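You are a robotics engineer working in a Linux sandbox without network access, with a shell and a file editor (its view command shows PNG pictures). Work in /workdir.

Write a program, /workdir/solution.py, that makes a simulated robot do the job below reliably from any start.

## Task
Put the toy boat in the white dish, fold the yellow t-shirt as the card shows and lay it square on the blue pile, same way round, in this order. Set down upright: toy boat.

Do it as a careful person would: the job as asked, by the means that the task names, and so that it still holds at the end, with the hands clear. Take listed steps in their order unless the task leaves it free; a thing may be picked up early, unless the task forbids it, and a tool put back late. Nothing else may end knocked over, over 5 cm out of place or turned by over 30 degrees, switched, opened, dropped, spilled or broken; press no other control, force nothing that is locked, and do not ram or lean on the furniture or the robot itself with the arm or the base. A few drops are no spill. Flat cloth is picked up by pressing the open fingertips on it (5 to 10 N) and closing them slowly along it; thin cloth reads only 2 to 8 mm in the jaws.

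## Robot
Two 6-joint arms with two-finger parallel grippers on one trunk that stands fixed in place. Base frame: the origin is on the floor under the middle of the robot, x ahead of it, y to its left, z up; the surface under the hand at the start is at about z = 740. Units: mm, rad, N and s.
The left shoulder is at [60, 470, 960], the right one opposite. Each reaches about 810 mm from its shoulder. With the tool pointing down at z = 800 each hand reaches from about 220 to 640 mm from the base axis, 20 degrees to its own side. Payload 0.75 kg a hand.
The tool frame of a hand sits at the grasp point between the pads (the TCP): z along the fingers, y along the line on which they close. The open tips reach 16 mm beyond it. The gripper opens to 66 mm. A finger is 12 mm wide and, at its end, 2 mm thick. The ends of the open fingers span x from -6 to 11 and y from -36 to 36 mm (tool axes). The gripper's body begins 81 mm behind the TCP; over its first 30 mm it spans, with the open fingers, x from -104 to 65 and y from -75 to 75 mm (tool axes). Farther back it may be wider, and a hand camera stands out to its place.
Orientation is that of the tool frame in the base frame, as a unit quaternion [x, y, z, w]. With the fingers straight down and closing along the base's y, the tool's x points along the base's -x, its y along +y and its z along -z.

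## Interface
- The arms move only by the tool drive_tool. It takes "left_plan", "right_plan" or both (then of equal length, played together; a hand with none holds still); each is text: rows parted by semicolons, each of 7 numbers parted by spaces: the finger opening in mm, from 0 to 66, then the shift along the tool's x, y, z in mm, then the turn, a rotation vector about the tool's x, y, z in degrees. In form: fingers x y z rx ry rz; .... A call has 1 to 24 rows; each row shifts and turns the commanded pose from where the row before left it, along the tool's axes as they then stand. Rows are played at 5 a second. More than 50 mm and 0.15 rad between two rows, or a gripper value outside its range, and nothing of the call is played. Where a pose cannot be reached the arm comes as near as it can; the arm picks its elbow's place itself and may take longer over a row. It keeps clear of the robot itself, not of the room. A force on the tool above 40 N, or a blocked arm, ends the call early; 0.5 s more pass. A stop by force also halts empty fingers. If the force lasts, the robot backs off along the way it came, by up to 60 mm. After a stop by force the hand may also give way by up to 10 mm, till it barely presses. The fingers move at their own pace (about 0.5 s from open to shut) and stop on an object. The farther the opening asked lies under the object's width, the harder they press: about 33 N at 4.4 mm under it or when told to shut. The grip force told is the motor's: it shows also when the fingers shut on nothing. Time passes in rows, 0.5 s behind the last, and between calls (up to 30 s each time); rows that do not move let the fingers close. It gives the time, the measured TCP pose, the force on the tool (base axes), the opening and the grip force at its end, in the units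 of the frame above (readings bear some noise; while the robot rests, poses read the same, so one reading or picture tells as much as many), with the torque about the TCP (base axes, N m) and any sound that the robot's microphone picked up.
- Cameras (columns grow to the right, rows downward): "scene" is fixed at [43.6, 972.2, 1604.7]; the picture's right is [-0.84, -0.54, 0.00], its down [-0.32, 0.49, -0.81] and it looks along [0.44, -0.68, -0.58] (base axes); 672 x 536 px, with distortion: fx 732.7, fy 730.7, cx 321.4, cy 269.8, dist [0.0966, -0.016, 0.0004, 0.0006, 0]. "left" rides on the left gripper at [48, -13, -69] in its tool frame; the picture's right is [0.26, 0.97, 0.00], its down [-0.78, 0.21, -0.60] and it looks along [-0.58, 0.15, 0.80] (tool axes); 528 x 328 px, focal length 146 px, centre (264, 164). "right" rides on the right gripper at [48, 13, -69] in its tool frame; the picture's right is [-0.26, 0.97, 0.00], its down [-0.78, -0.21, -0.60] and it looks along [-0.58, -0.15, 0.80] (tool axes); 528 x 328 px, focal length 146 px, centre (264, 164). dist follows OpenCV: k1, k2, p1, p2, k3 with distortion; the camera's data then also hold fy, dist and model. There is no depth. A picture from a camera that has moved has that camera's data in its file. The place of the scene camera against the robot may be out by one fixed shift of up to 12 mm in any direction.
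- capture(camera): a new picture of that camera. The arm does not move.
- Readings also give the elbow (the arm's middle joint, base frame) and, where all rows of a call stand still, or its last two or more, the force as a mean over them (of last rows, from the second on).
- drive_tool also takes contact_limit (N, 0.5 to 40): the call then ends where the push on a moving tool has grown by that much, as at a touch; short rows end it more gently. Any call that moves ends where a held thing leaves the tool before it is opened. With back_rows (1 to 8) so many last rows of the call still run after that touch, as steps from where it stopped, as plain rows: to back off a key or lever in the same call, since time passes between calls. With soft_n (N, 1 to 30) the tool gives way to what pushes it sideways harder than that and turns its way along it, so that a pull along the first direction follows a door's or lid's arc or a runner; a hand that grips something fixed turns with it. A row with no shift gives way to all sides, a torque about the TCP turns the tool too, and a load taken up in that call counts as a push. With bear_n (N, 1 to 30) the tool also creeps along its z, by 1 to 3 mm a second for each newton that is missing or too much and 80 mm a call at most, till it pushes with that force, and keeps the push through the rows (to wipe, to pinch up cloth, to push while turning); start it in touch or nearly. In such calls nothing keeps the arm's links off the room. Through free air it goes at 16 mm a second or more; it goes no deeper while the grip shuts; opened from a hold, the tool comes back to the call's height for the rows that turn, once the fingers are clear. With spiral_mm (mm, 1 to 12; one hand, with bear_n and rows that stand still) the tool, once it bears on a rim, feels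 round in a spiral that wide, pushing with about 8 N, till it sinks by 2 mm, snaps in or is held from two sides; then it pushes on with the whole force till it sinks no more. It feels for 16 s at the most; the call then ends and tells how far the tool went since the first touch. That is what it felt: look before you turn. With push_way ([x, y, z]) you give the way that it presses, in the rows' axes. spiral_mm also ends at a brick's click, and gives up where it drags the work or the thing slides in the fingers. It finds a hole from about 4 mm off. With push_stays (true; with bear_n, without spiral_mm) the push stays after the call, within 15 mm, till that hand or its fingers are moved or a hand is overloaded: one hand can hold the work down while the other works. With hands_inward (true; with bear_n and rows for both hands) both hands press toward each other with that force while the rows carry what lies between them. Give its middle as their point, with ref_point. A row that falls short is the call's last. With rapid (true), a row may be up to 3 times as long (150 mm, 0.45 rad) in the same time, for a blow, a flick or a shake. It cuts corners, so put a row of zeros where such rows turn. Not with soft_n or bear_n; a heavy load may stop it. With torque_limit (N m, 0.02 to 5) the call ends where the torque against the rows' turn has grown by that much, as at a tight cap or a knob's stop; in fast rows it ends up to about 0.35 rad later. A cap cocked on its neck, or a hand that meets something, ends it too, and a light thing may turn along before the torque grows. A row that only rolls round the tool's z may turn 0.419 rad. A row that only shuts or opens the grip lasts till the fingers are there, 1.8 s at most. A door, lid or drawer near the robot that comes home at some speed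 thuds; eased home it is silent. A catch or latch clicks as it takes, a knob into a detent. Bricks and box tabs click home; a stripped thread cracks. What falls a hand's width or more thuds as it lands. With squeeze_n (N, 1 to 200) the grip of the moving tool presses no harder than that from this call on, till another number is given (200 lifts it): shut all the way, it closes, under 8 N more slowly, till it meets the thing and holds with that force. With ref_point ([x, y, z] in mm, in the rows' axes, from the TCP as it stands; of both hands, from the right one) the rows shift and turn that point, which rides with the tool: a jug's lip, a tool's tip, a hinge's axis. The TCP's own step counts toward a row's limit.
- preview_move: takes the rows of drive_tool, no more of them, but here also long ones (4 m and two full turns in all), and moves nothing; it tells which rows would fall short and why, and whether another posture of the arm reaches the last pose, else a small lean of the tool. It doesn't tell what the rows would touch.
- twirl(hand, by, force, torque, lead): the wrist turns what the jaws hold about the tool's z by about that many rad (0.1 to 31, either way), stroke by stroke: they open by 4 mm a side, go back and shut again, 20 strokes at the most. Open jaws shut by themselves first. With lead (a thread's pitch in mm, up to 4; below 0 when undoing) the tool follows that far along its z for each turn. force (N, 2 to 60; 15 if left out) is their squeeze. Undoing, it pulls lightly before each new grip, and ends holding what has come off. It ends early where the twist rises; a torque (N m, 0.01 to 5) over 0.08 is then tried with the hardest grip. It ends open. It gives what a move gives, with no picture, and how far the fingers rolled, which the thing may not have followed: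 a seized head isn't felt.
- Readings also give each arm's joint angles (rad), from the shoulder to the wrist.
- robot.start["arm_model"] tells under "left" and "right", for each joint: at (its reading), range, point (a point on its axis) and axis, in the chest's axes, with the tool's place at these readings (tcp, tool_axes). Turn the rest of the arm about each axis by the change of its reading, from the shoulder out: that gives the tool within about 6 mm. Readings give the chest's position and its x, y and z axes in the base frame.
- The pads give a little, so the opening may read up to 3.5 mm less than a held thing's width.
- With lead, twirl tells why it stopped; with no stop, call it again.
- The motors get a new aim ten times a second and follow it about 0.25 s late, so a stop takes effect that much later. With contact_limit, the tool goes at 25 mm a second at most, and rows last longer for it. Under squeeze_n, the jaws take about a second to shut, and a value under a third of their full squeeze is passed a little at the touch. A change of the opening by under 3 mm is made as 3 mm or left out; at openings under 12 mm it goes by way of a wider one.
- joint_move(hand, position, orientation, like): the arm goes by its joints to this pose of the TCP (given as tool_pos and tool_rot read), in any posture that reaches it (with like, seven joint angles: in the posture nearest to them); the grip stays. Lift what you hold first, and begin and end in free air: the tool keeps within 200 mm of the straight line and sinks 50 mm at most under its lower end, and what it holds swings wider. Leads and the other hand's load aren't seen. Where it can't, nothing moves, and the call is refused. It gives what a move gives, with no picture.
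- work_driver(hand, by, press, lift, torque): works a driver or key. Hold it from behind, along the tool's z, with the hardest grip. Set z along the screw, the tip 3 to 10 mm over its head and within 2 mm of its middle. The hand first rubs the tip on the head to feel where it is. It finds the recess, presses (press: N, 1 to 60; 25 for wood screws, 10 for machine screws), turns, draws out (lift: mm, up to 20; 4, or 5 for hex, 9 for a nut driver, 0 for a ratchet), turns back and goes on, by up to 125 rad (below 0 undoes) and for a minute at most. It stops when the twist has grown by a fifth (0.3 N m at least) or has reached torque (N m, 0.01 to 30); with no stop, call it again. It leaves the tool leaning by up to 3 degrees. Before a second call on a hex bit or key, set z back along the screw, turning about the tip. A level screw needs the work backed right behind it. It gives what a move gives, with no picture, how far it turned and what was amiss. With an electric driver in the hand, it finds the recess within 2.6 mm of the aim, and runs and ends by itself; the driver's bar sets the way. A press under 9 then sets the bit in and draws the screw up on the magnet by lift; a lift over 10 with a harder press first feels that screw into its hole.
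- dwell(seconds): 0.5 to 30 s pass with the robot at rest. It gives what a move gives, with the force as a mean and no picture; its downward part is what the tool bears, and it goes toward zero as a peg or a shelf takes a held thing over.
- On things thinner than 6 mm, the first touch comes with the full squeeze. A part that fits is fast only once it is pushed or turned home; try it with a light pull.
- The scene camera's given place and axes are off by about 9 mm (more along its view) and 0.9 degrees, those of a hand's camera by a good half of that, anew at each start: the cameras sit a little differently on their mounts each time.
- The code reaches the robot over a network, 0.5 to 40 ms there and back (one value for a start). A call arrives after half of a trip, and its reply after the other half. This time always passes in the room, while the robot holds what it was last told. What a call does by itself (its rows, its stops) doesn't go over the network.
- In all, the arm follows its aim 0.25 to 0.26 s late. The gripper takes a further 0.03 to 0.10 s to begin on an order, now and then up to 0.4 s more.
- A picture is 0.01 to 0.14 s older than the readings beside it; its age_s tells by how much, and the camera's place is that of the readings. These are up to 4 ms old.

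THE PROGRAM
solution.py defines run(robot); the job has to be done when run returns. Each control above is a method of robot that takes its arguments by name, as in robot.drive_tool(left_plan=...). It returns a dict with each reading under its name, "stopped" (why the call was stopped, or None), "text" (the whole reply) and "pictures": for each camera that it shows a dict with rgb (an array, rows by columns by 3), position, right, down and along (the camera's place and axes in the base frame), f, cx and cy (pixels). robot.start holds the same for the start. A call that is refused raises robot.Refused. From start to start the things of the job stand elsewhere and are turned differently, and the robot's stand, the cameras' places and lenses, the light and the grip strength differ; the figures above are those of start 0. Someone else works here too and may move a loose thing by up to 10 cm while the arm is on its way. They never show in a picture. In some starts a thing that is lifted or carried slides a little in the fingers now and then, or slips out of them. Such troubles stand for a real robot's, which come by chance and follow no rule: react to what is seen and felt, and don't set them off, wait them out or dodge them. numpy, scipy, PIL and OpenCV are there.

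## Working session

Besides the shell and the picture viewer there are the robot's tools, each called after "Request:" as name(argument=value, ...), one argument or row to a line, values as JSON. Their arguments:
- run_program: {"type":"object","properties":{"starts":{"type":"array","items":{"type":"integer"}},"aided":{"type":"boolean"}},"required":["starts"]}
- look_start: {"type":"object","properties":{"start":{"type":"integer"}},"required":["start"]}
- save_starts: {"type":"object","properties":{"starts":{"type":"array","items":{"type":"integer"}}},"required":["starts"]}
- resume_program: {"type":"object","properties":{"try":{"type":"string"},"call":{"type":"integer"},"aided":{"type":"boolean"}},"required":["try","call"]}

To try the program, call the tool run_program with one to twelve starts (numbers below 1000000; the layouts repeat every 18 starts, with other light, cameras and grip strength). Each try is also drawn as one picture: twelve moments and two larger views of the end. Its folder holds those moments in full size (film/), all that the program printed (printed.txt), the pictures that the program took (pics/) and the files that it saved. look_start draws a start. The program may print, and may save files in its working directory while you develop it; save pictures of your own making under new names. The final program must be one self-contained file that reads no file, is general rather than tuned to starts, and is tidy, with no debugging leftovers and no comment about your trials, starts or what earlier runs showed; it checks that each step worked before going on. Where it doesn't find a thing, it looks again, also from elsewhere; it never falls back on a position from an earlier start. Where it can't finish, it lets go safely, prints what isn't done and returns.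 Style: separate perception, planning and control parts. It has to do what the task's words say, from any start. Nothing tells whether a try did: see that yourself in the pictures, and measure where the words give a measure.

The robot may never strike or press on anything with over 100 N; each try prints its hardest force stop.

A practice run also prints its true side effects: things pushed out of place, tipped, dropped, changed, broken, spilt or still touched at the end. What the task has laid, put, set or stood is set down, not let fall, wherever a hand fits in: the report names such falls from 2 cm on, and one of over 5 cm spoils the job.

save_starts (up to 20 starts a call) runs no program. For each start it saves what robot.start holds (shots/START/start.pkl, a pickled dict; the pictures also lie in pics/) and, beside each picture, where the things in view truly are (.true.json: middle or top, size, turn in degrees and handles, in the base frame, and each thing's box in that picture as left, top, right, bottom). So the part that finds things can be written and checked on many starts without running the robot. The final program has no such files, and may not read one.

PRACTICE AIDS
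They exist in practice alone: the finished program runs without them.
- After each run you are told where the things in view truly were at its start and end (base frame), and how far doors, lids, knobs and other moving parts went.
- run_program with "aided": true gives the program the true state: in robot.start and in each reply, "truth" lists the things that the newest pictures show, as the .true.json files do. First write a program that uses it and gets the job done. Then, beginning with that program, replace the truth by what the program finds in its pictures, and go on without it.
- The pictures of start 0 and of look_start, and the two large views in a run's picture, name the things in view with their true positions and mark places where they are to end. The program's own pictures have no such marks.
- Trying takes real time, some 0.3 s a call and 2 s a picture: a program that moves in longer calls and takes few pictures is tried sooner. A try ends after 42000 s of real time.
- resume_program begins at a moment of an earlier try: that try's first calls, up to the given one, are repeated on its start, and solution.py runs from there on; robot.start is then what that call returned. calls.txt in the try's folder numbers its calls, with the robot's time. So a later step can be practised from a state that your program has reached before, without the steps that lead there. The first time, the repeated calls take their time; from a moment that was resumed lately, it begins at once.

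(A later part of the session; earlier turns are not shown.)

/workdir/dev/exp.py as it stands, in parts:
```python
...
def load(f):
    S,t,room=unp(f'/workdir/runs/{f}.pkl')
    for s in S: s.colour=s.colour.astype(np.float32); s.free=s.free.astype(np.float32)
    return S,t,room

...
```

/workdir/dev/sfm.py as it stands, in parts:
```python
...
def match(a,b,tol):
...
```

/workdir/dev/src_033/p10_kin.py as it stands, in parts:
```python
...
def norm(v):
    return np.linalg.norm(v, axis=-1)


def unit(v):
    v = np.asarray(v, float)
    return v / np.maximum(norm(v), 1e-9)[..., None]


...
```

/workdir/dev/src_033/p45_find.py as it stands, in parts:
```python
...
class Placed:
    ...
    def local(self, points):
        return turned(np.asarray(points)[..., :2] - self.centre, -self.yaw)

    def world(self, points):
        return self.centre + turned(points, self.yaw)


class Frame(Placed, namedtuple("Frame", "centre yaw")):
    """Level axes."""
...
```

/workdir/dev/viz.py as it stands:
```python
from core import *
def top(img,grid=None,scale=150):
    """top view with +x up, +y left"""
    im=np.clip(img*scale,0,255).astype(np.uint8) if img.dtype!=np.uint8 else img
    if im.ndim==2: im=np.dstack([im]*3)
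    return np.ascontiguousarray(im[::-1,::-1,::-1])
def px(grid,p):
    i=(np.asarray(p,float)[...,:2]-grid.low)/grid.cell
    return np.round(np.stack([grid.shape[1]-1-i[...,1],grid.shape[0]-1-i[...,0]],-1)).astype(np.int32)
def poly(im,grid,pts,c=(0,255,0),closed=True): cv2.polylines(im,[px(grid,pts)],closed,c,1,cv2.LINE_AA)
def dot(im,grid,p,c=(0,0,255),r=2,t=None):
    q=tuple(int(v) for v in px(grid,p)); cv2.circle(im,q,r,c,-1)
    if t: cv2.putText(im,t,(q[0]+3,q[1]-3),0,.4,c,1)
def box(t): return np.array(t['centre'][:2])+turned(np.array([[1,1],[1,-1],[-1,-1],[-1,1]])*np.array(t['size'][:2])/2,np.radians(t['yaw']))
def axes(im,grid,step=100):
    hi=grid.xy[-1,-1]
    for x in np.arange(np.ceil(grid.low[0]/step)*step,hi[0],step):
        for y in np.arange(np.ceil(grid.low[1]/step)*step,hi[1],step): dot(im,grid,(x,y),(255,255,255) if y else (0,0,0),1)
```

```bash
cd /workdir/dev; cat > t60.py <<'E'
import re,glob,numpy as np
np.set_printoptions(precision=0,suppress=True,linewidth=200)
pat=re.compile(r"\('(left|right)', ([\d.]+), ([\d.]+), array\(\[([^\]]*)\]\), array\(\[([^\]]*)\]\), (-?\d+), (\d+)\)")
A=lambda s: np.array([float(x) for x in s.replace(',',' ').split()])
allp=[]
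for f in sorted(glob.glob('../runs/0[23]*/out.txt')):
    fr=None; inhem=False; k=0
    for l in open(f):
        m=re.match(r'frame \[([^\]]*)\] ([-\d.]+)',l)
        if m: fr=(A(m[1]),float(m[2]))
        if l.startswith('hem ['): inhem=True; k=0; hem=[A(x) for x in re.findall(r'\[([^\]]*)\]',l)]
        if l.startswith('  shut'):
            for m in pat.finditer(l):
                p=A(m[4]); d=A(m[5]); allp.append((inhem,float(m[2]),int(m[7]),'FIRM' in l,float(l.split()[1])))
                if inhem and fr:
                    a=np.radians(fr[1]); R=np.array([[np.cos(a),np.sin(a)],[-np.sin(a),np.cos(a)]]); loc=R@((p+d)[:2]-fr[0])
                    print(f[8:-8],m[1][0],'open %4s f %4s'%(m[2],m[3]),'t',l.split()[1],'loc',loc,'corner',hem[m[1]=='right'],'yaw %4d lean %2s dz %2.0f'%(int(m[6])-fr[1],m[7],d[2]),'FIRM'*('FIRM' in l),'<<<<'*(float(m[2])<1.5))
        elif 'hemdown' in l or 'JUDGE' in l: inhem=False
a=np.array(allp)
for hem in (0,1):
  for firm in (0,1):
    for lo,hi in ((0,10),(10,25),(25,35),(35,42),(42,60)):
        s=a[(a[:,0]==hem)&(a[:,3]==firm)&(a[:,2]>=lo)&(a[:,2]<hi)]
        if len(s): print('hem',hem,'firm',firm,lo,hi,len(s),'miss',(s[:,1]<1.5).sum(),'empty',(s[:,1]<.85).sum(),'slow',(s[:,4]>3.5).sum())
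E
python3 t60.py
```

```text
031_start36 l open  2.9 f 24.4 t 1.6 loc [417.  56.] corner [417.  54.] yaw  -85 lean 45 dz  8  
031_start36 r open  3.4 f  8.7 t 1.6 loc [399. -48.] corner [414. -49.] yaw   25 lean 38 dz 10  
031_start36 l open  8.5 f  2.6 t 1.5 loc [415.  58.] corner [413.  56.] yaw -100 lean 31 dz  6  
031_start36 r open  3.4 f  9.0 t 1.5 loc [403. -71.] corner [407. -70.] yaw   25 lean 41 dz 10  
031_start37 l open  2.7 f 33.2 t 1.6 loc [409.  51.] corner [416.  51.] yaw  -71 lean 41 dz  9  
031_start37 r open  2.0 f 12.3 t 1.6 loc [400. -70.] corner [416. -70.] yaw   25 lean 38 dz  9  
031_start38 l open  2.3 f 12.8 t 1.5 loc [409.  54.] corner [413.  51.] yaw  -70 lean 45 dz  9  
031_start38 r open  2.3 f 10.8 t 1.5 loc [398. -58.] corner [414. -58.] yaw   25 lean 34 dz 11  
031_start38 l open  2.7 f 26.7 t 2.0 loc [410.  56.] corner [415.  54.] yaw  -70 lean 41 dz  9  
031_start38 r open  4.3 f  8.1 t 2.0 loc [403. -63.] corner [417. -65.] yaw   25 lean 34 dz 11  
031_start41 l open  2.9 f 20.2 t 1.6 loc [418.  52.] corner [418.  51.] yaw  -85 lean 41 dz  6  
031_start41 r open  2.5 f 15.2 t 1.6 loc [412. -59.] corner [414. -59.] yaw   25 lean 38 dz  9  
031_start43 l open  2.7 f 20.6 t 1.6 loc [413.  57.] corner [416.  56.] yaw  -70 lean 41 dz  7  
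031_start43 r open  2.9 f  7.7 t 1.6 loc [410. -65.] corner [414. -65.] yaw   26 lean 38 dz 10  
031_start47 l open  2.7 f 20.2 t 1.5 loc [413.  52.] corner [419.  51.] yaw  -70 lean 41 dz  7  
031_start47 r open  3.4 f  9.4 t 1.5 loc [406. -73.] corner [408. -71.] yaw   25 lean 38 dz  7  
031_start47 l open  2.3 f 22.2 t 1.6 loc [415.  60.] corner [424.  60.] yaw  -55 lean 45 dz  8  
031_start47 r open  3.0 f 30.1 t 1.6 loc [412. -68.] corner [413. -66.] yaw   25 lean 31 dz  6  
031_start48 l open  2.4 f  9.2 t 1.5 loc [416.  57.] corner [420.  60.] yaw  -55 lean 28 dz  6  
031_start48 r open  2.9 f  5.0 t 1.5 loc [400. -65.] corner [415. -61.] yaw   40 lean 48 dz  9  
031_start49 l open  2.8 f 23.1 t 1.5 loc [413.  50.] corner [417.  49.] yaw  -70 lean 41 dz 10  
031_start49 r open  1.9 f 10.9 t 1.5 loc [413. -71.] corner [416. -72.] yaw   25 lean 41 dz 10  
031_start49 l open  0.0 f 24.2 t 1.5 loc [404.  59.] corner [410.  58.] yaw  -70 lean 38 dz 10  <<<<
031_start49 r open  3.5 f 18.8 t 1.5 loc [408. -67.] corner [410. -68.] yaw   25 lean 38 dz  9  
031_start49 l open  4.5 f  6.8 t 7.3 loc [393.  50.] corner [410.  58.] yaw  -71 lean 41 dz 10 FIRM 
031_start50 l open  2.0 f 30.8 t 1.5 loc [393.  63.] corner [416.  62.] yaw  -85 lean 28 dz  6  
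031_start50 r open  3.1 f 14.5 t 1.5 loc [407. -70.] corner [408. -66.] yaw   40 lean 45 dz  8  
031_start53 l open  2.0 f 27.7 t 1.5 loc [410.  56.] corner [416.  56.] yaw  -70 lean 38 dz  7  
031_start53 r open  3.3 f 28.2 t 1.5 loc [406. -73.] corner [409. -70.] yaw   26 lean 41 dz 10  
031_start57 r open  5.9 f 14.7 t 1.6 loc [402. -62.] corner [403. -61.] yaw   25 lean 34 dz  8  
031_start58 l open  2.8 f 23.0 t 1.6 loc [358.  55.] corner [400.  55.] yaw  -71 lean 34 dz 10  
031_start58 r open  2.5 f  8.0 t 1.6 loc [368. -55.] corner [400. -48.] yaw   86 lean 38 dz 12  
031_start58 l open  2.1 f 23.2 t 1.6 loc [370.  51.] corner [412.  51.] yaw  -70 lean 34 dz  9  
031_start58 r open  3.0 f  9.1 t 1.6 loc [358. -56.] corner [403. -50.] yaw   71 lean 41 dz 12  
032_start54 l open  2.2 f 30.0 t 1.5 loc [415.  62.] corner [420.  62.] yaw  -70 lean 41 dz  8  
032_start54 r open  3.2 f 30.4 t 1.5 loc [410. -65.] corner [413. -64.] yaw   25 lean 31 dz  8  
032_start59 l open  3.0 f 33.3 t 1.6 loc [414.  66.] corner [420.  64.] yaw  -70 lean 41 dz  8  
032_start59 r open  4.8 f 20.7 t 1.6 loc [401. -63.] corner [415. -62.] yaw   25 lean 38 dz 10  
032_start61 l open  3.6 f 10.7 t 1.5 loc [410.  59.] corner [414.  57.] yaw  -70 lean 41 dz  7  
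032_start61 r open  3.5 f 13.3 t 1.5 loc [400. -68.] corner [413. -67.] yaw   25 lean 34 dz  9  
032_start63 l open  2.2 f 30.2 t 1.5 loc [413.  60.] corner [418.  60.] yaw  -70 lean 41 dz 10  
032_start63 r open  3.5 f 33.8 t 1.5 loc [398. -66.] corner [414. -66.] yaw   25 lean 34 dz 10  
032_start64 l open  2.3 f 33.2 t 1.6 loc [404.  63.] corner [410.  62.] yaw  -70 lean 38 dz  9  
032_start64 r open  3.1 f 32.8 t 1.6 loc [405. -64.] corner [406. -65.] yaw   26 lean 31 dz  9  
032_start65 l open  3.0 f  5.2 t 1.5 loc [388.  46.] corner [408.  45.] yaw  -56 lean 45 dz 10  
032_start65 r open  0.7 f  1.7 t 1.5 loc [409. -68.] corner [412. -65.] yaw   40 lean 38 dz  8  <<<<
032_start65 r open  3.3 f 33.0 t 3.4 loc [405. -57.] corner [412. -65.] yaw   38 lean 28 dz  6 FIRM 
032_start67 l open  1.0 f  1.3 t 1.6 loc [408.  57.] corner [415.  57.] yaw  -70 lean 41 dz 11  <<<<
032_start67 r open  1.9 f 17.3 t 1.6 loc [405. -63.] corner [408. -62.] yaw   25 lean 31 dz  7  
032_start68 l open  8.7 f  4.3 t 1.5 loc [373.  56.] corner [409.  54.] yaw  -85 lean 31 dz  6  
032_start68 r open  2.8 f 12.8 t 1.5 loc [405. -64.] corner [406. -59.] yaw   40 lean 48 dz  8  
032_start75 l open  3.5 f  6.0 t 1.6 loc [386.  60.] corner [421.  59.] yaw  -55 lean 41 dz 10  
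032_start75 r open  3.0 f  8.1 t 1.6 loc [414. -67.] corner [415. -67.] yaw   25 lean 31 dz  7  
033_start71 l open  4.1 f  9.8 t 1.5 loc [409.  45.] corner [412.  43.] yaw -100 lean 41 dz  5  
033_start71 r open  3.2 f 26.6 t 1.5 loc [391. -64.] corner [407. -62.] yaw   25 lean 38 dz  8  
033_start73 l open  4.0 f 11.2 t 1.6 loc [409.  59.] corner [415.  58.] yaw  -70 lean 41 dz  8  
033_start73 r open  4.5 f  9.0 t 1.6 loc [390. -69.] corner [406. -68.] yaw   25 lean 38 dz  9  
033_start74 l open  2.2 f 33.2 t 1.5 loc [409.  62.] corner [425.  61.] yaw  -70 lean 38 dz  8  
033_start74 r open  3.2 f 14.1 t 1.5 loc [413. -65.] corner [415. -65.] yaw   25 lean 38 dz 12  
033_start78 l open  2.0 f 21.7 t 1.5 loc [391.  52.] corner [411.  51.] yaw  -55 lean 48 dz  9  
033_start78 r open  2.2 f 19.7 t 1.5 loc [413. -55.] corner [416. -54.] yaw   25 lean 38 dz  7  
033_start79 l open  0.0 f  8.6 t 6.4 loc [412.  61.] corner [416.  58.] yaw  -70 lean 41 dz  8  <<<<
033_start79 r open  5.1 f  7.7 t 6.4 loc [400. -68.] corner [413. -68.] yaw   25 lean 28 dz  8  
033_start79 l open  0.0 f 23.1 t 2.5 loc [401.  51.] corner [416.  58.] yaw  -72 lean 41 dz  8 FIRM <<<<
033_start79 l open  1.9 f 32.9 t 4.9 loc [399.  46.] corner [416.  58.] yaw  -84 lean 45 dz  8 FIRM 
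033_start80 l open  2.2 f 18.3 t 1.6 loc [416.  61.] corner [420.  61.] yaw  -70 lean 41 dz 10  
033_start80 r open  3.5 f 13.1 t 1.6 loc [399. -65.] corner [413. -65.] yaw   25 lean 38 dz 11  
033_start81 l open  4.9 f  3.8 t 1.5 loc [413.  52.] corner [417.  51.] yaw  -70 lean 41 dz 10  
033_start81 r open  2.8 f 10.0 t 1.5 loc [410. -70.] corner [414. -70.] yaw   25 lean 38 dz 11  
033_start83 l open  2.3 f 16.0 t 1.5 loc [394.  62.] corner [415.  62.] yaw  -55 lean 41 dz  6  
033_start83 r open  4.9 f  7.4 t 1.5 loc [410. -64.] corner [412. -64.] yaw   25 lean 34 dz  7  
033_start84 l open  2.5 f 16.5 t 1.6 loc [399.  62.] corner [419.  62.] yaw  -40 lean 38 dz  8  
033_start84 r open  0.0 f  4.3 t 1.6 loc [404. -61.] corner [416. -56.] yaw   55 lean 45 dz  8  <<<<
033_start84 r open  4.0 f  9.1 t 7.3 loc [397. -52.] corner [416. -56.] yaw   54 lean 48 dz  9 FIRM 
033_start87 l open  0.0 f  0.7 t 1.6 loc [411.  57.] corner [416.  56.] yaw  -70 lean 41 dz  9  <<<<
033_start87 r open  3.5 f 11.5 t 1.6 loc [394. -65.] corner [409. -67.] yaw   25 lean 41 dz 13  
033_start87 l open  3.0 f 24.8 t 2.7 loc [406.  49.] corner [416.  56.] yaw  -87 lean 38 dz  8 FIRM 
033_start88 l open  1.3 f 33.2 t 1.5 loc [404.  57.] corner [411.  57.] yaw  -55 lean 41 dz  8  <<<<
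033_start88 r open  2.9 f 32.6 t 1.5 loc [385. -57.] corner [411. -53.] yaw   40 lean 48 dz 11  
033_start88 l open  2.9 f 33.2 t 3.9 loc [411.  48.] corner [411.  57.] yaw -102 lean 28 dz  6 FIRM 
hem 0 firm 0 0 10 437 miss 6 empty 5 slow 1
hem 0 firm 0 10 25 360 miss 7 empty 7 slow 2
hem 0 firm 0 25 35 162 miss 9 empty 8 slow 0
hem 0 firm 0 35 42 49 miss 7 empty 6 slow 0
hem 0 firm 0 42 60 4 miss 0 empty 0 slow 0
hem 0 firm 1 10 25 5 miss 1 empty 1 slow 4
hem 0 firm 1 25 35 6 miss 1 empty 1 slow 4
hem 0 firm 1 35 42 6 miss 2 empty 1 slow 5
hem 1 firm 0 25 35 18 miss 0 empty 0 slow 1
hem 1 firm 0 35 42 45 miss 6 empty 4 slow 1
hem 1 firm 0 42 60 10 miss 1 empty 1 slow 0
hem 1 firm 1 25 35 2 miss 0 empty 0 slow 1
hem 1 firm 1 35 42 3 miss 1 empty 1 slow 1
hem 1 firm 1 42 60 2 miss 0 empty 0 slow 2
```

```bash
cd /workdir/dev; tail -30 ../runs/033_start76/out.txt | cut -c1-250; grep -h "^pat" ../runs/033_start{71,80,87}/out.txt; sed -n 1,226p src/p10_kin.py
```

```text
   stretch 297 293
   stretch 322 317
   stretch 347 341
   stretch 372 363
   stretch 397 385
   stretch 422 408
   stretch 447 431
   stretch 472 448
   stretch 497 459
[86 t=89.2 r=410] stretch [[415.0, -22.0, 931.0], [451.0, -315.0, 940.0], [432.0, -395.0, 1161.0], [438.0, 65.0, 1115.0]] [473.0, -179.0, 1066.0] [ 417.1   42.8 1180.8] [ 473.5 -412.6 1200.6] [2.9, 1.8]
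whole Frame(centre=array([ 288.1, -444.4]), yaw=np.float64(1.3524094440630665)) 0.26 False
hem fit S Frame(centre=array([  30.1, -276.5]), yaw=np.float64(0.23706743577396172)) print 104.0
[98 t=102.9 r=501] 03hem [[415.0, -21.0, 742.0], [485.0, -316.0, 743.0], [321.0, -439.0, 747.0], [264.0, 2.0, 750.0]] [396.0, -205.0, 746.0] 786.0
  shut 1.6 ('left', 1.9, 33.4, array([406. , -39.2, 740. ]), array([-0.3, -5.5,  3.5]), -31, 10) ('right', 4.7, 3.9, array([ 474.5, -314.4,  740. ]), array([0.6, 0.8, 3.7]), 59, 0) 
[106 t=115.9 r=614] hem [[129.0, -217.0, 1185.0], [268.0, -473.0, 1188.0], [292.0, -501.0, 855.0], [157.0, -175.0, 854.0]] [197.0, -360.0, 791.0] [ 127.8 -219.  1189.5] [ 271.8 -469.3 1190. ] [1.8, 4.6]
whole Frame(centre=array([ 214.1, -352.7]), yaw=np.float64(0.5627400178198193)) 0.98 True
[118 t=130.3 r=691] 05flat [[490.0, 8.0, 744.0], [634.0, -254.0, 741.0], [410.0, -425.0, 741.0], [208.0, -179.0, 741.0]] [220.0, -342.0, 742.0] 773.0
dish Box(centre=array([ 681.2, -101.2]), yaw=np.float64(1.1868238913561442), size=array([121.,  96.])) [678.0, -101.0, 751.0]
[122 t=134.7 r=696] JUDGE 1 inf a place can't be looked at
Not done: the t-shirt does not lie neatly on the pile (a place can't be looked at).
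Traceback (most recent call last):
  File "/workdir/dev/core.py", line 2359, in run
    fold_and_stack(bench, boat_job)
    ~~~~~~~~~~~~~~^^^^^^^^^^^^^^^^^
  File "/workdir/dev/core.py", line 2342, in fold_and_stack
    raise Trouble(flaw)
core.Trouble: a place can't be looked at
[131 t=143.2 r=704] st [[490.0, 8.0, 744.0], [634.0, -254.0, 741.0], [410.0, -425.0, 741.0], [208.0, -179.0, 741.0]] [220.0, -342.0, 742.0] 773.0
[131 t=143.2 r=704] pile {'name': 'folded blue t-shirt', 'centre': [547.0, 131.0, 771.0], 'size': [189.0, 229.0, 21.0], 'yaw': -133.0, 'tilt': 0, 'foot_top_z': [761.0, 782.0]}
[132 t=145.0 r=705] end {'name': 'toy boat', 'centre': [682.0, -99.0, 762.0], 'size': [60.0, 28.0, 35.0], 'yaw': 30.0, 'tilt': 0, 'foot_top_z': [745.0, 780.0]}
pat [-2.1 -0.8] 8.919205703407101 [-0.9 -0.3  9.1]
pat [-0.8  1.8] 6.976612325004567 [0.3 0.4 6. ]
pat [-3.  -0.4] 8.03909482598931 [ 1.  -1.5  6.7]
pat [0.1 1. ] 7.991985962740728 [ 0.9 -0.4  9.2]
pat [-2.4 -0.7] 7.754465123494356 [-1.  -0.8  8.9]
pat [0.3 1.2] 9.38228361474853 [-0.3  1.4 10.5]
pat [-1.3 -2.2] 10.96836204483941 [-0.3 -1.6 13.1]
pat [ 0.9 -0.4] 10.043241953802521 [-1.7  0.8 14.7]
pat [-0.8 -1.3] 8.472860900783303 [-0.7  0.1 13.5]
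pat [0.6 0. ] 9.366446664484783 [-0.1  0.3 11.4]
pat [-1.5 -1. ] 8.160072358140383 [-1.3 -0.3 10. ]
pat [-1.4  2.7] 8.15366012566301 [-2.1  3.4  9.7]
pat [-0.7 -0.7] 8.89896023735696 [ 0.7 -1.   9.1]
pat [0.6 0.4] 9.228865261560031 [ 0.8  0.2 10.6]
pat [-1.2 -0.3] 9.062388455590735 [-0.3 -0.9  8.4]
pat [1.1 1.3] 10.191121255448707 [ 1.5 -0.9  6.7]
pat [ 0.5 -3.1] 8.52065525749174 [ 0.3 -1.9  8.4]
pat [-1.7 -1.8] 7.962723401877383 [ 0.1 -0.8  7.1]
# ======================================================================================
# Geometry and kinematics
# ======================================================================================

SHOULDER = {"left": np.array([60.0, 470.0, 960.0]), "right": np.array([60.0, -470.0, 960.0])}
MIRROR = {"left": -1.0, "right": 1.0}
UPPER_ARM = np.array([60.0, 0.0, 300.0])
UPPER_ARM_LOWEST = 1.385
FOREARM = 300.0
WRIST_TO_TCP, WRIST_SPAN = 199.7, 590.0
TCP_TO_TIP, TIP_TO_BODY = 16.0, 97.0
TRUNK_FACE, TRUNK_TOP = 170.0, 865.0
JOINT_LOW = np.array([-3.05, -1.81, 0.2, -3.05, -1.83, -3.05])
JOINT_HIGH = np.array([3.05, 1.22, 3.10, 3.05, 2.19, 3.05])

Pose = namedtuple("Pose", "p R")


def other(hand):
    return "left" if hand == "right" else "right"


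def norm(v):
    return np.linalg.norm(v, axis=-1)


def unit(v):
    v = np.asarray(v, float)
    return v / np.maximum(norm(v), 1e-9)[..., None]


def wrap(angle):
    return (angle + np.pi) % (2 * np.pi) - np.pi


def heading(v):
    return np.arctan2(v[1], v[0])


def direction(angle):
    return np.array([np.cos(angle), np.sin(angle)])


def left_of(v):
    return np.array([-v[1], v[0]])


def at_height(xy, z):
    xy = np.asarray(xy, float)[..., :2]
    return np.concatenate([xy, np.full(xy.shape[:-1] + (1,), z)], axis=-1)


def rot_y(angle):
    c, s = np.cos(angle), np.sin(angle)
    return np.array([[c, 0, s], [0, 1, 0], [-s, 0, c]])


def rot_z(angle):
    c, s = np.cos(angle), np.sin(angle)
    return np.array([[c, -s, 0], [s, c, 0], [0, 0, 1]])


def turned(points, angle):
    return np.asarray(points, float) @ rot_z(angle)[:2, :2].T


def from_rotvec(vector):
    return Rotation.from_rotvec(vector).as_matrix()


def to_rotvec(matrix):
    return Rotation.from_matrix(matrix).as_rotvec()


def moved(pose, shift):
    return Pose(pose.p + shift, pose.R)


def blend(a, b, t):
    return Pose(a.p + (b.p - a.p) * t, a.R @ from_rotvec(to_rotvec(a.R.T @ b.R) * t))


def tool_axes(yaw, lean=0.0, toward=None):
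    """Fingers down and closing across `yaw`, then leaned to point toward an azimuth."""
    toward = yaw if toward is None else toward
    axis = np.array([np.sin(toward), -np.cos(toward), 0.0])
    return from_rotvec(axis * lean) @ rot_z(yaw) @ np.diag([-1.0, 1.0, -1.0])


def tip_pose(tip, axes):
    """The tool pose that has the middle between the fingertips at `tip`."""
    return Pose(np.asarray(tip, float) - axes[:, 2] * TCP_TO_TIP, axes)


def tip_of(pose):
    return pose.p + pose.R[:, 2] * TCP_TO_TIP


def forward(hand, q):
    sign = MIRROR[hand]
    upper = rot_z(sign * q[0]) @ rot_y(q[1])
    fore = upper @ rot_y(q[2])
    axes = fore @ rot_z(sign * q[3]) @ rot_y(q[4]) @ rot_z(sign * q[5])
    wrist = SHOULDER[hand] + upper @ UPPER_ARM + fore[:, 2] * FOREARM
    return Pose(wrist + axes[:, 2] * WRIST_TO_TCP, axes)


def inverse(hand, pose):
    """Joint angles with the elbow up and the wrist bent down; None when out of reach."""
    sign, upper = MIRROR[hand], norm(UPPER_ARM)
    crank = np.arctan2(UPPER_ARM[0], UPPER_ARM[2])
    wrist = pose.p - pose.R[:, 2] * WRIST_TO_TCP - SHOULDER[hand]
    span = norm(wrist)
    if not 60 < span < upper + FOREARM:
        return None
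    swing = heading(wrist)
    rise = np.arccos((upper ** 2 + span ** 2 - FOREARM ** 2) / (2 * upper * span))
    shoulder = np.arctan2(norm(wrist[:2]), wrist[2]) - rise - crank
    elbow = np.arccos((span ** 2 - upper ** 2 - FOREARM ** 2) / (2 * upper * FOREARM)) + crank
    rest = (rot_z(swing) @ rot_y(shoulder + elbow)).T @ pose.R
    return np.array([sign * swing, shoulder, elbow, sign * np.arctan2(rest[1, 2], rest[0, 2]),
                     np.arccos(np.clip(rest[2, 2], -1, 1)), sign * np.arctan2(rest[2, 1], -rest[2, 0])])


def within_span(hand, pose):
    """Whether shoulder and elbow bring the wrist to this pose with a margin."""
    wrist = pose.p - pose.R[:, 2] * WRIST_TO_TCP - SHOULDER[hand]
    lowest_elbow = np.array([np.sin(UPPER_ARM_LOWEST), np.cos(UPPER_ARM_LOWEST)]) * norm(UPPER_ARM)
    in_plane = np.array([norm(wrist[:2]), wrist[2]])
    return 60 < norm(wrist) < WRIST_SPAN and (in_plane[1] > lowest_elbow[1] or norm(in_plane - lowest_elbow) < FOREARM)


def clear_of_trunk(pose):
    """Whether the gripper stays off the robot's trunk, a low slab behind the table's edge."""
    tip = tip_of(pose)
    body = tip - pose.R[:, 2] * TIP_TO_BODY
    return tip[2] > TRUNK_TOP or (tip[0] > 205 and body[0] > 268 - 0.3 * (tip[2] - TABLE_Z))


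def reachable(hand, pose):
    """Whether the arm takes this pose inside its limits and away from singular postures."""
    if not (within_span(hand, pose) and clear_of_trunk(pose)):
        return False
    q = inverse(hand, pose)
    return bool(np.all(q > JOINT_LOW + 0.1) and np.all(q < JOINT_HIGH - 0.02)
                and 0.2 < q[4] < 2.07 and abs(q[3]) < 1.9 and abs(q[5]) < 2.9)


def points_in(boxes):
    return np.array([point for box in boxes for point in itertools.product(*np.linspace(*box, 4).T)])


# Corners of boxes in the tool's axes: round the gripper's body, its fingers, their tips, its camera and the wrist.
GRIPPER_BOXES = np.array([[[-104, -75, -135], [65, 75, -81]], [[-15, -50, -81], [15, 50, -20]],
                          [[-8, -30, -20], [11, 30, 16]], [[28, -34, -95], [62, 34, -60]],
                          [[-50, -50, -250], [50, 50, -135]]], float)
GRIPPER_POINTS = points_in(GRIPPER_BOXES)
# More closely, the body is a cross of the fingers' rail and a bracket.
BODY_POINTS = points_in([[[-40, -75, -135], [40, 75, -81]], [[-104, -34, -135], [65, 34, -81]], *GRIPPER_BOXES[3:]])


def body_points(pose):
    """Points all over the gripper behind its fingers."""
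    return pose.p + BODY_POINTS @ pose.R.T


def hand_gap(a, b):
    """About how much room is left between two grippers at these poses."""
    def gap(one, two):
        points = (one.p + GRIPPER_POINTS @ one.R.T - two.p) @ two.R
        beyond = np.maximum(GRIPPER_BOXES[:, 0] - points[:, None], points[:, None] - GRIPPER_BOXES[:, 1])
        return (norm(np.maximum(beyond, 0)) + np.minimum(beyond.max(axis=-1), 0)).min()

    return 200.0 if norm(a.p - b.p) > 520 else min(gap(a, b), gap(b, a))


def azimuth(hand, point):
    return heading(np.asarray(point)[:2] - SHOULDER[hand][:2])


def nearest_hand(point):
    return min(HANDS, key=lambda hand: norm(point[:2] - SHOULDER[hand][:2]))


def leaned(pose, angle, toward):
    """The pose turned about its fingertips, so that it points more toward an azimuth."""
    return tip_pose(tip_of(pose), from_rotvec(np.array([np.sin(toward), -np.cos(toward), 0.0]) * angle) @ pose.R)


def yaw_of(axes):
    """The tool's yaw, once its lean is taken out."""
    upright = from_rotvec(unit(np.cross(axes[:, 2], -UP)) * np.arccos(np.clip(-axes[2, 2], -1, 1))) @ axes
    return heading(-upright[:, 0])


def made_reachable(hand, pose):
    """The pose with as little lean added or taken away as lets the arm reach it; None if none does."""
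    if reachable(hand, pose):
        return pose
    tip = tip_of(pose)
    for share in (0.0, 0.5, 1.0):
        start = tip_pose(tip, blend(pose, Pose(tip, tool_axes(yaw_of(pose.R))), share).R)
        straight_wrist = within_span(hand, start) and inverse(hand, start)[4] < 1.2
        for sign, angle in itertools.product((-1, 1) if straight_wrist else (1, -1), np.arange(0.0, 1.7, 0.02)):
            trial = leaned(start, sign * angle, azimuth(hand, tip))
            for _ in range(20):
                trial = trial if clear_of_trunk(trial) else leaned(trial, 0.04, np.pi)
            if reachable(hand, trial):
                return trial
    return None


def kept_apart(poses, movable, gap):
    """Both hands' poses, the movable ones turned about their fingertips until the gap is kept; or None."""
    poses = dict(poses)
    turns = [from_rotvec(0.05 * unit(axis)) for axis in itertools.product((-1, 0, 1), (-1, 0, 1), (0,)) if any(axis)]
    for _ in range(25):
        if hand_gap(*poses.values()) >= gap:
            return poses
        for hand in movable:
            trials = [tip_pose(tip_of(poses[hand]), turn @ poses[hand].R) for turn in turns + [rot_z(0.1), rot_z(-0.1)]]
            trials = [trial for trial in trials if reachable(hand, trial) and body_points(trial)[:, 2].min() > TABLE_Z + 8]
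            poses[hand] = max(trials, key=lambda trial: hand_gap(trial, poses[other(hand)]), default=poses[hand])
    return None
```

```bash
cd /workdir/dev; cat t41.py; cat hm2.py; sed -n 1,207p src/p47_shirt.py
```

```text
from exp import *
import glob
for f in sorted(sum((glob.glob(f'../runs/{a}*/s_??pile.pkl') for a in sys.argv[1:]),[])):
    S,t,room=load(f[8:-4]); print(f[8:19],end=''); worst_flaw(Cloth(S,room,PILE_TOP+16),find_neckline(S[-1:],room.pile,PILE_TOP+16),room.pile)
"""python3 hm2.py TAGS(comma) RUN… : ortho + height per tag"""
from hm import *
from multiprocessing import Pool
def one_(a):
    run,tag=a; S,t,room=load(f'{run}/s_{tag}'); fr=Frame(room.pile.world((5,0)),room.pile.yaw)
    G=Grid((-150,-125),(140,125),1.5); H,out=relief(S,fr,G,np.arange(760.,850,2.5))
    im=top(out,scale=170); hv=cv2.applyColorMap(np.clip((H-772)*4,0,255).astype(np.uint8)[::-1,::-1],cv2.COLORMAP_JET)
    for i in (im,hv): cv2.polylines(i,[px(G,V(*[(a*114.5,c*94.5) for a,c in((1,1),(1,-1),(-1,-1),(-1,1))]))],True,(255,255,255),1)
    Y=ndimage.binary_erosion(ndimage.binary_fill_holes(is_yellow(out))&(H>775),iterations=4); med=np.median(H[Y])-782
    cv2.putText(im,'%s %s %d/%d'%(run[9:],tag,t['top_z']-782,med),(2,11),0,0.42,(0,0,255))
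    return np.hstack([im,hv])
tags=sys.argv[1].split(','); jobs=[(r,t) for r in sys.argv[2:] for t in tags if os.path.exists(f'/workdir/runs/{r}/s_{tags[-1]}.pkl')]
ims=Pool(8).map(one_,jobs); n=6; ims+=[ims[0]*0]*(-len(ims)%n)
cv2.imwrite('/tmp/m.png',np.vstack([np.hstack(ims[i:i+n]) for i in range(0,len(ims),n)]))
# ======================================================================================
# Perception: the yellow shirt
# ======================================================================================
# The shirt's frame has its origin between the collar's tips; u runs to the hem, v to the left.

LENGTH, HALF_WIDTH, ARMPIT = 432.0, 158.0, 185.0
CLOTH = Grid((60, -620), (780, 520), 2.0)


def traced(corners, spacing=10.0):
    """Evenly spaced points along a polyline."""
    corners = np.asarray(corners, float)
    way = np.concatenate([[0], np.cumsum(norm(np.diff(corners, axis=0)))])
    at = np.linspace(0, way[-1], int(way[-1] / spacing) + 2)
    return np.column_stack([np.interp(at, way, corners[:, k]) for k in (0, 1)])


def mirrored(points):
    return np.asarray(points, float) * [1, -1]


HALF_COLLAR = traced([(13, 0), (10, 25), (1, 49), (15, 65)], 5)
COLLAR = np.vstack([HALF_COLLAR, mirrored(HALF_COLLAR)])
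SHOULDER_SEAM = traced([(20, 75), (30, 100), (42, 130)])
SIDE_SEAM = traced([(ARMPIT + 20, HALF_WIDTH), (LENGTH - 30, HALF_WIDTH)])
HEM = traced([(LENGTH, -130), (LENGTH, 130)])
FLAT_OUTLINE = np.vstack([COLLAR, SHOULDER_SEAM, mirrored(SHOULDER_SEAM), SIDE_SEAM, mirrored(SIDE_SEAM), HEM])


HEM_END = np.vstack([HEM, SIDE_SEAM[-12:], mirrored(SIDE_SEAM[-12:])])
HEM_PANEL = Grid((LENGTH - 130, -130), (LENGTH - 34, 130), 4.0).xy.reshape(-1, 2)

Grasp = namedtuple("Grasp", "point inward facing", defaults=(None,))


def hem_frame(left, right):
    """The frame of a shirt with the hem's corners at these points."""
    yaw = heading(left - right) - np.pi / 2
    return Frame((left + right) / 2 - LENGTH * direction(yaw), yaw)


def outline_of(mask):
    """Points round a mask on the CLOTH grid, 4 mm apart and anticlockwise, and the inward normal at each."""
    cells = max(cv2.findContours(mask.astype(np.uint8), cv2.RETR_EXTERNAL, cv2.CHAIN_APPROX_NONE)[0], key=len)
    ring = CLOTH.xy[cells[:, 0, 1], cells[:, 0, 0]]
    ring = ndimage.gaussian_filter1d(traced(np.vstack([ring, ring[:1]]), 4.0)[:-1], 2.0, axis=0, mode="wrap")
    return ring, turned(unit(np.roll(ring, -2, axis=0) - np.roll(ring, 2, axis=0)), np.pi / 2)


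def folded_box(mask, yaw):
    """The rectangle that the edges of a folded shirt follow, with its long sides about along `yaw`."""
    ring, inward = outline_of(CLOTH.fill(hull(CLOTH, CLOTH.opened(mask, 6))))
    for _ in range(3):
        askew = wrap(2 * (heading(inward.T) - yaw) + np.pi) / 2
        yaw += np.average(askew, weights=np.exp(-(askew / 0.3) ** 2))
    low, high = np.percentile(turned(ring, -yaw), [7, 93], axis=0)
    return Box(turned((low + high) / 2, yaw), yaw, high - low)


def blue_mask(shots, z):
    picture, quality = mosaic(shots, CLOTH, z)
    return CLOTH.opened(is_blue(picture) & (quality > 0), 2)


def yellow_mask(shots, z):
    picture, quality = mosaic(shots, CLOTH, z)
    return CLOTH.opened(is_yellow(picture) & (quality > 0), 2)


def find_neckline(shots, pile, z):
    """The middle of the dark, arched seam round the collar's front, on a shirt that lies on the pile; or None."""
    grid = Grid.around(pile.world((60, 0)), 140, 1.5)
    picture, quality = mosaic(shots, grid, z)
    shade, cloth = shade_of(picture), grid.depth(is_yellow(picture) & (quality > 0)) > 4
    if not cloth.any():
        return None
    groove = cv2.GaussianBlur(shade, None, 2.6) - cv2.GaussianBlur(shade, None, 1.0)
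    groove = np.tanh(groove / (3 * np.median(np.abs(groove[cloth])) + 1e-6)) * cloth
    stencil, angles = Grid.around((0, 0), 90, grid.cell), np.linspace(-1.35, 1.35, 60)
    best, best_match = None, 0.5
    for turn, depth, half_width in itertools.product(np.arange(-0.24, 0.25, 0.06), range(34, 59, 6), range(52, 65, 4)):
        arch = turned(np.column_stack([depth * (1 - np.cos(angles)), half_width * np.sin(angles)]), pile.yaw + turn)
        line = np.exp(-(cKDTree(traced(arch, 1.0)).query(stencil.xy, distance_upper_bound=5)[0] / 1.5) ** 2)
        match = cv2.filter2D(groove, -1, line / line.sum(), borderType=cv2.BORDER_CONSTANT)
        if match.max() > best_match:
            best, best_match = grid.xy.reshape(-1, 2)[match.argmax()] + arch.mean(axis=0), match.max()
    return best


def shade_of(picture):
    return np.log(np.maximum(picture[..., :2].mean(axis=2), 0.02))


def slopes(function):
    """The Jacobian of a function that is only smooth over whole millimetres."""
    return lambda x: np.array([function(x + h) - function(x - h) for h in np.eye(len(x))]).T / 2


class Cloth:
    """The yellow shirt as seen from above. Its outline is what the pictures agree on at height z."""

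    def __init__(self, shots, room, z):
        self.shots, self.z = shots, z  #DBG
        own = (room.card.distance(CLOTH.xy) > 0) & (room.dish.distance(CLOTH.xy) > -5)
        off_pile = room.pile.distance(CLOTH.xy) > 12
        votes, prints, weights = np.zeros((3,) + CLOTH.shape)
        for shot in shots:
            picture, quality = flatten(shot, CLOTH, z)
            yellow = CLOTH.opened(is_yellow(picture) & own & (quality > 0), 2)
            coloured = is_red(picture) & own | is_blue(picture) & off_pile
            printed = coloured & (CLOTH.depth(yellow) > -30) & (room.dish.distance(CLOTH.xy) > 0)
            shirt = CLOTH.closed(yellow | printed, 4)
            shirt |= (CLOTH.depth(CLOTH.depth(shirt) > -70) > 70) & (CLOTH.depth(CLOTH.opened(printed, 4)) > -80)
            votes += quality * ndimage.binary_fill_holes(shirt)
            prints += quality * printed
            weights += quality
        self.mask = ndimage.binary_fill_holes(largest(CLOTH.opened(votes > 0.72 * weights, 4)))
        self.printed = CLOTH.area(self.mask & (prints > 0.4 * weights))
        self.depth_map = CLOTH.depth(self.mask)
        self.points = CLOTH.xy[self.mask]
        picture = mosaic(shots, CLOTH, z)[0]
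        self.shade = shade_of(picture)
        self.emblem = CLOTH.xy[largest(is_red(picture) & own & (self.depth_map > -25) & (self.shade > -2.5))]
        if CLOTH.area(self.mask) < 8000:
            raise Mishap("the shirt is not where it was expected")

    def depth(self, points):
        return CLOTH.sample(self.depth_map, points, -500.0)

    def fit(self, outline, guess):
        """The frame near `guess` that lays the outline's points best onto the cloth's edge."""
        def misses(x):
            return self.depth(Frame(x[:2], x[2] / 200).world(outline))

        x = np.append(guess.centre, guess.yaw * 200)
        for scale in (25.0, 8.0, 3.0):
            x = least_squares(misses, x, loss="cauchy", f_scale=scale, jac=slopes(misses)).x
        return Frame(x[:2], x[2] / 200)

    def agreement(self, outline, frame, within=9.0):
        """The share of an outline that lies on the cloth's edge."""
        return np.mean(np.abs(self.depth(frame.world(outline))) < within)

    def creasing(self, points):
        """How strongly folds show in the shading at these points; about 0.04 for smooth cloth."""
        relief = cv2.GaussianBlur(self.shade, None, 1.0) - cv2.GaussianBlur(self.shade, None, 4.0)
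        return np.percentile(np.abs(CLOTH.sample(relief, points)), 97)

    def stitched_edge(self):
        """The longest stretch of the outline that has a hem's stitching beside it, as points."""
        ring, inward = outline_of(self.mask)
        shade = CLOTH.sample(self.shade, ring[:, None] + inward[:, None] * np.arange(1.0, 27.0)[:, None])
        line = np.minimum(shade[:, :-10], shade[:, 10:]) - shade[:, 5:-5]
        line = ndimage.median_filter(ndimage.uniform_filter1d(line, 5, axis=0, mode="wrap").max(axis=1), 9, mode="wrap")
        bend = np.abs(wrap(np.roll(heading(inward.T), 4) - np.roll(heading(inward.T), -4)))
        stitched = (line > 0.022) & (bend < 0.6)
        start = np.argmin(stitched)
        return np.roll(ring, -start, axis=0)[largest(np.roll(stitched, -start))]

    def tips(self, least=0.1):
        """The corners and lobes that stick out, as (tip, inward direction, sharpness)."""
        cover = cv2.filter2D(self.mask.astype(np.float32), -1, CLOTH.disc(44) / CLOTH.disc(44).sum())
        rim = CLOTH.xy[self.mask & (self.depth_map < 3)]
        sharpness = 0.5 - CLOTH.sample(cover, rim)
        found = []
        for k in np.argsort(-sharpness):
            if sharpness[k] > least and all(norm(rim[k] - tip) > 55 for tip, _, _ in found):
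                near = self.points[norm(self.points - rim[k]) < 44]
                found.append((rim[k], heading(near.mean(axis=0) - rim[k]), sharpness[k]))
        return found

    def fitted_hem(self):
        """The shirt's frame by the outline of a smooth hem and the side seams next to it, or None."""
        best, best_score = None, 0.85
        for (a, _, _), (b, _, _) in itertools.permutations(self.tips(), 2):
            if 1.6 * HALF_WIDTH < norm(a - b) < 2.2 * HALF_WIDTH:
                frame = hem_frame(a, b)
                score = np.mean(self.depth(frame.world(HEM_PANEL)) > 0) ** 2
                if score > 0.6:
                    frame = self.fit(HEM_END, frame)
                    score *= self.agreement(HEM_END, frame, 14.0) * min(0.06 / self.creasing(frame.world(HEM_PANEL)), 1)
                    if score > best_score:
                        best, best_score = frame, score
        return best

    def stitched_hem(self):
        """The shirt's frame by stitching that runs from one corner to another, farther than on a cuff; or None."""
        stitches, tips = self.stitched_edge(), np.array([tip for tip, _, _ in self.tips()])
        if len(stitches) < 45 or len(tips) < 2:
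            return None
        gaps = norm(tips[:, None] - stitches[[-1, 0]])
        left, right = tips[gaps.argmin(axis=0)]
        return hem_frame(left, right) if gaps.min(axis=0).max() < 90 and 215 < norm(left - right) < 345 else None

    def edge(self, frame, u, side):
        """How far the cloth reaches to one side of a frame's axis at u (side +1: left, -1: right)."""
        local = frame.local(self.points)
        return (side * local[np.abs(local[:, 0] - u) < 6, 1]).max(initial=0.0)

    def farthest(self, way, among=None, band=18.0):
        """A point just inside the cloth where it reaches out farthest in a direction."""
        points = self.points if among is None else self.points[among]
        reach = points @ unit(way)
        tip = points[np.argmax(reach)]
        return points[(reach > reach.max() - band) & (norm(points - tip) < 2.5 * band)].mean(axis=0)
```

```bash
cd /workdir/dev; cat > t61.py <<'E'
"""python3 t61.py TAGS RUNNO : true rectangle of the yellow shirt in the pile's frame"""
from exp import *
import glob,re
np.set_printoptions(precision=0)
for d in sorted(sum((glob.glob(f'../runs/{a}*') for a in sys.argv[2:]),[])):
    for tag in sys.argv[1].split(','):
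      for f in sorted(glob.glob(f'{d}/s_{tag}.pkl')):
        S,t,room=load(f[8:-4]); fr=Frame(room.pile.world((5,0)),room.pile.yaw)
        if tag=='st':
            p=eval(re.findall(r"pile (\{.*\})",open(d+'/out.txt').read())[-1]); fr=Frame(np.array(p['centre'][:2]),np.radians(p['yaw']+90))
        c=fr.local(np.array(t['corners'])); mid=(c+np.roll(c,1,0))/2
        us,vs=np.sort(mid[:,0]),np.sort(mid[:,1]); e=c-np.roll(c,1,0); k=np.argmax(np.abs(unit(e)[:,0])); yaw=np.degrees(np.arctan(e[k,1]/e[k,0]))
        print(f[8:19],tag,'collar %4.0f fold %4.0f left %4.0f right %4.0f | size %4.0f %4.0f yaw %3.0f'%(us[-1]-114.5,-us[0]-114.5,vs[-1]-94.5,-vs[0]-94.5,norm(e[k])-229,norm(e[k-1])-189,yaw),'neck',fr.local(np.array(t['neck'])),'top',t['top_z']-782, {k:v for k,v in t.items() if k not in('name','centre','corners','top_z','own_corners','neck','box')})
E
python3 t61.py sa,sb 033; python3 t41.py 033
```

```text
033_start71 sa collar  -17 fold  -18 left   -1 right  -15 | size  -31  -25 yaw  -1 neck [111.  25.] top 54.0 {'lies_open': 0.29}
033_start71 sb collar  -16 fold   -7 left    1 right  -13 | size  -15  -25 yaw  -2 neck [112.  24.] top 42.0 {'lies_open': 0.31}
033_start73 sa collar  -30 fold    8 left   -6 right   -5 | size  -13  -29 yaw  -0 neck [100.  10.] top 38.0 {'lies_open': 0.29}
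033_start73 sb collar  -27 fold   11 left   -3 right   -6 | size   -4  -23 yaw   1 neck [102.  14.] top 34.0 {'lies_open': 0.31}
033_start74 sa collar  -24 fold  -16 left  -17 right   -2 | size  -30  -32 yaw  -0 neck [107.   6.] top 47.0 {'lies_open': 0.27}
033_start74 sb collar  -24 fold   -4 left  -15 right   -1 | size  -17  -27 yaw   1 neck [107.   7.] top 42.0 {'lies_open': 0.29}
033_start78 sa collar  -27 fold   -0 left  -14 right   -6 | size  -37  -17 yaw  -2 neck [104. -20.] top 42.0 {'lies_open': 0.28}
033_start78 sb collar  -26 fold    8 left  -12 right   -6 | size   -7  -17 yaw  -2 neck [106. -16.] top 36.0 {'lies_open': 0.3}
033_start79 sa collar  -57 fold   -3 left   -1 right    7 | size  -34   33 yaw   7 neck [87. 59.] top 48.0 {'lies_open': 0.29}
033_start79 sb collar  -57 fold    6 left    2 right    2 | size  -29   36 yaw   7 neck [87. 62.] top 34.0 {'lies_open': 0.3}
033_start80 sa collar  -17 fold   -5 left   -8 right   -8 | size  -20  -20 yaw   2 neck [105.   1.] top 53.0 {'lies_open': 0.29}
033_start80 sb collar  -16 fold    5 left   -5 right   -9 | size   -9  -20 yaw   1 neck [106.   3.] top 35.0 {'lies_open': 0.31}
033_start81 sa collar   -6 fold  -17 left    2 right  -13 | size   -5  -18 yaw   2 neck [124.   4.] top 51.0 {'lies_open': 0.3}
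033_start81 sb collar   -2 fold   -5 left    1 right  -16 | size   14  -15 yaw   2 neck [124.   7.] top 28.0 {'lies_open': 0.31}
033_start83 sa collar  -24 fold  -20 left   -2 right  -13 | size  -29  -26 yaw   3 neck [105.  17.] top 44.0 {'lies_open': 0.26}
033_start83 sb collar  -23 fold  -12 left   -0 right  -11 | size  -25  -19 yaw   4 neck [106.  16.] top 39.0 {'lies_open': 0.27}
033_start84 sa collar  -41 fold  -20 left   -6 right  -10 | size  -51  -27 yaw   2 neck [85. -1.] top 47.0 {'lies_open': 0.24}
033_start84 sb collar  -42 fold   -1 left   -5 right  -11 | size  -32  -29 yaw   1 neck [86. -1.] top 36.0 {'lies_open': 0.26}
033_start87 sa collar    1 fold  -34 left   -0 right  -36 | size  -40  -55 yaw   6 neck [111.  61.] top 51.0 {'lies_open': 0.27}
033_start87 sb collar    2 fold  -18 left    0 right  -39 | size  -24  -55 yaw   5 neck [111.  61.] top 36.0 {'lies_open': 0.28}
033_start88 sa collar  -54 fold   18 left    0 right  -17 | size  -20  -19 yaw   9 neck [70. 19.] top 48.0 {'lies_open': 0.27}
033_start88 sb collar  -53 fold   23 left    1 right  -20 | size  -16  -18 yaw  10 neck [73. 23.] top 36.0 {'lies_open': 0.28}
033_start71  size [-0.2 10. ] edges [11.2 -3.4 -1.4  3. ] sides -26.395988 10.070509 neck [80.1 19.5] [40.2 63.4 29.6 42.1 93. ]
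033_start73  size [7.3 2. ] edges [  0.5 -10.2   1.3  17.2] sides -9.43149 6.6202035 neck [71.7 16.5] [29.2 68.6 32.4 18.6 80.8]
033_start74  size [-10.7 -16. ] edges [-18.2  -5.3   1.9  -5.8] sides -27.147446 0.16592823 neck [68.  -4.5] [63.8 72.8 41.5 33.4  0. ]
033_start78  size [-3.7 -7.5] edges [-16.7  -2.1   8.3  -2.7] sides -21.424953 13.720082 neck [73.   5.6] [30.  66.9 62.2 32.3  6.7]
033_start79  size [-9.5 15.1] edges [  7.4 -16.5   7.5   6.8] sides -13.122758 10.560721 neck False [60.5 65.9 26.5 39.3  inf]
033_start80  size [ 1.8 -2.6] edges [ 2.4 -2.6 -5.4  4. ] sides -13.0345 3.2462099 neck [67.  -1.2] [10.5 31.3 36.6 20.5 11. ]
033_start81  size [3.9 3. ] edges [ 3.8 -1.3 -1.1  4.8] sides -8.130296 6.554696 neck [83.  -3.7] [15.4 26.2 35.3 31.8  4.1]
033_start83  size [-16.3  -6. ] edges [-0.7 -8.7 -6.3 -8.8] sides -15.948812 8.547552 neck [67.5 11.3] [65.3 38.3 66.7 16.4 73.8]
033_start84  size [-25.7  -9. ] edges [ -3.7 -24.9  -6.3  -1.8] sides -12.596054 2.9617333 neck [58.1 -8.6] [102.9  99.7  63.5  15.   10.6]
033_start87  size [-14.8  -0.7] edges [  5.3   1.9  -5.9 -16.7] sides -21.734877 5.348232 neck [65.  58.6] [ 59.3  67.    4.7  61.  232.6]
033_start88  size [-11.3  -3.5] edges [  5.4 -42.  -10.7  28.6] sides -27.79261 13.428394 neck [64.2  6.9] [ 45.3 168.   87.4  21.3  63. ]
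```

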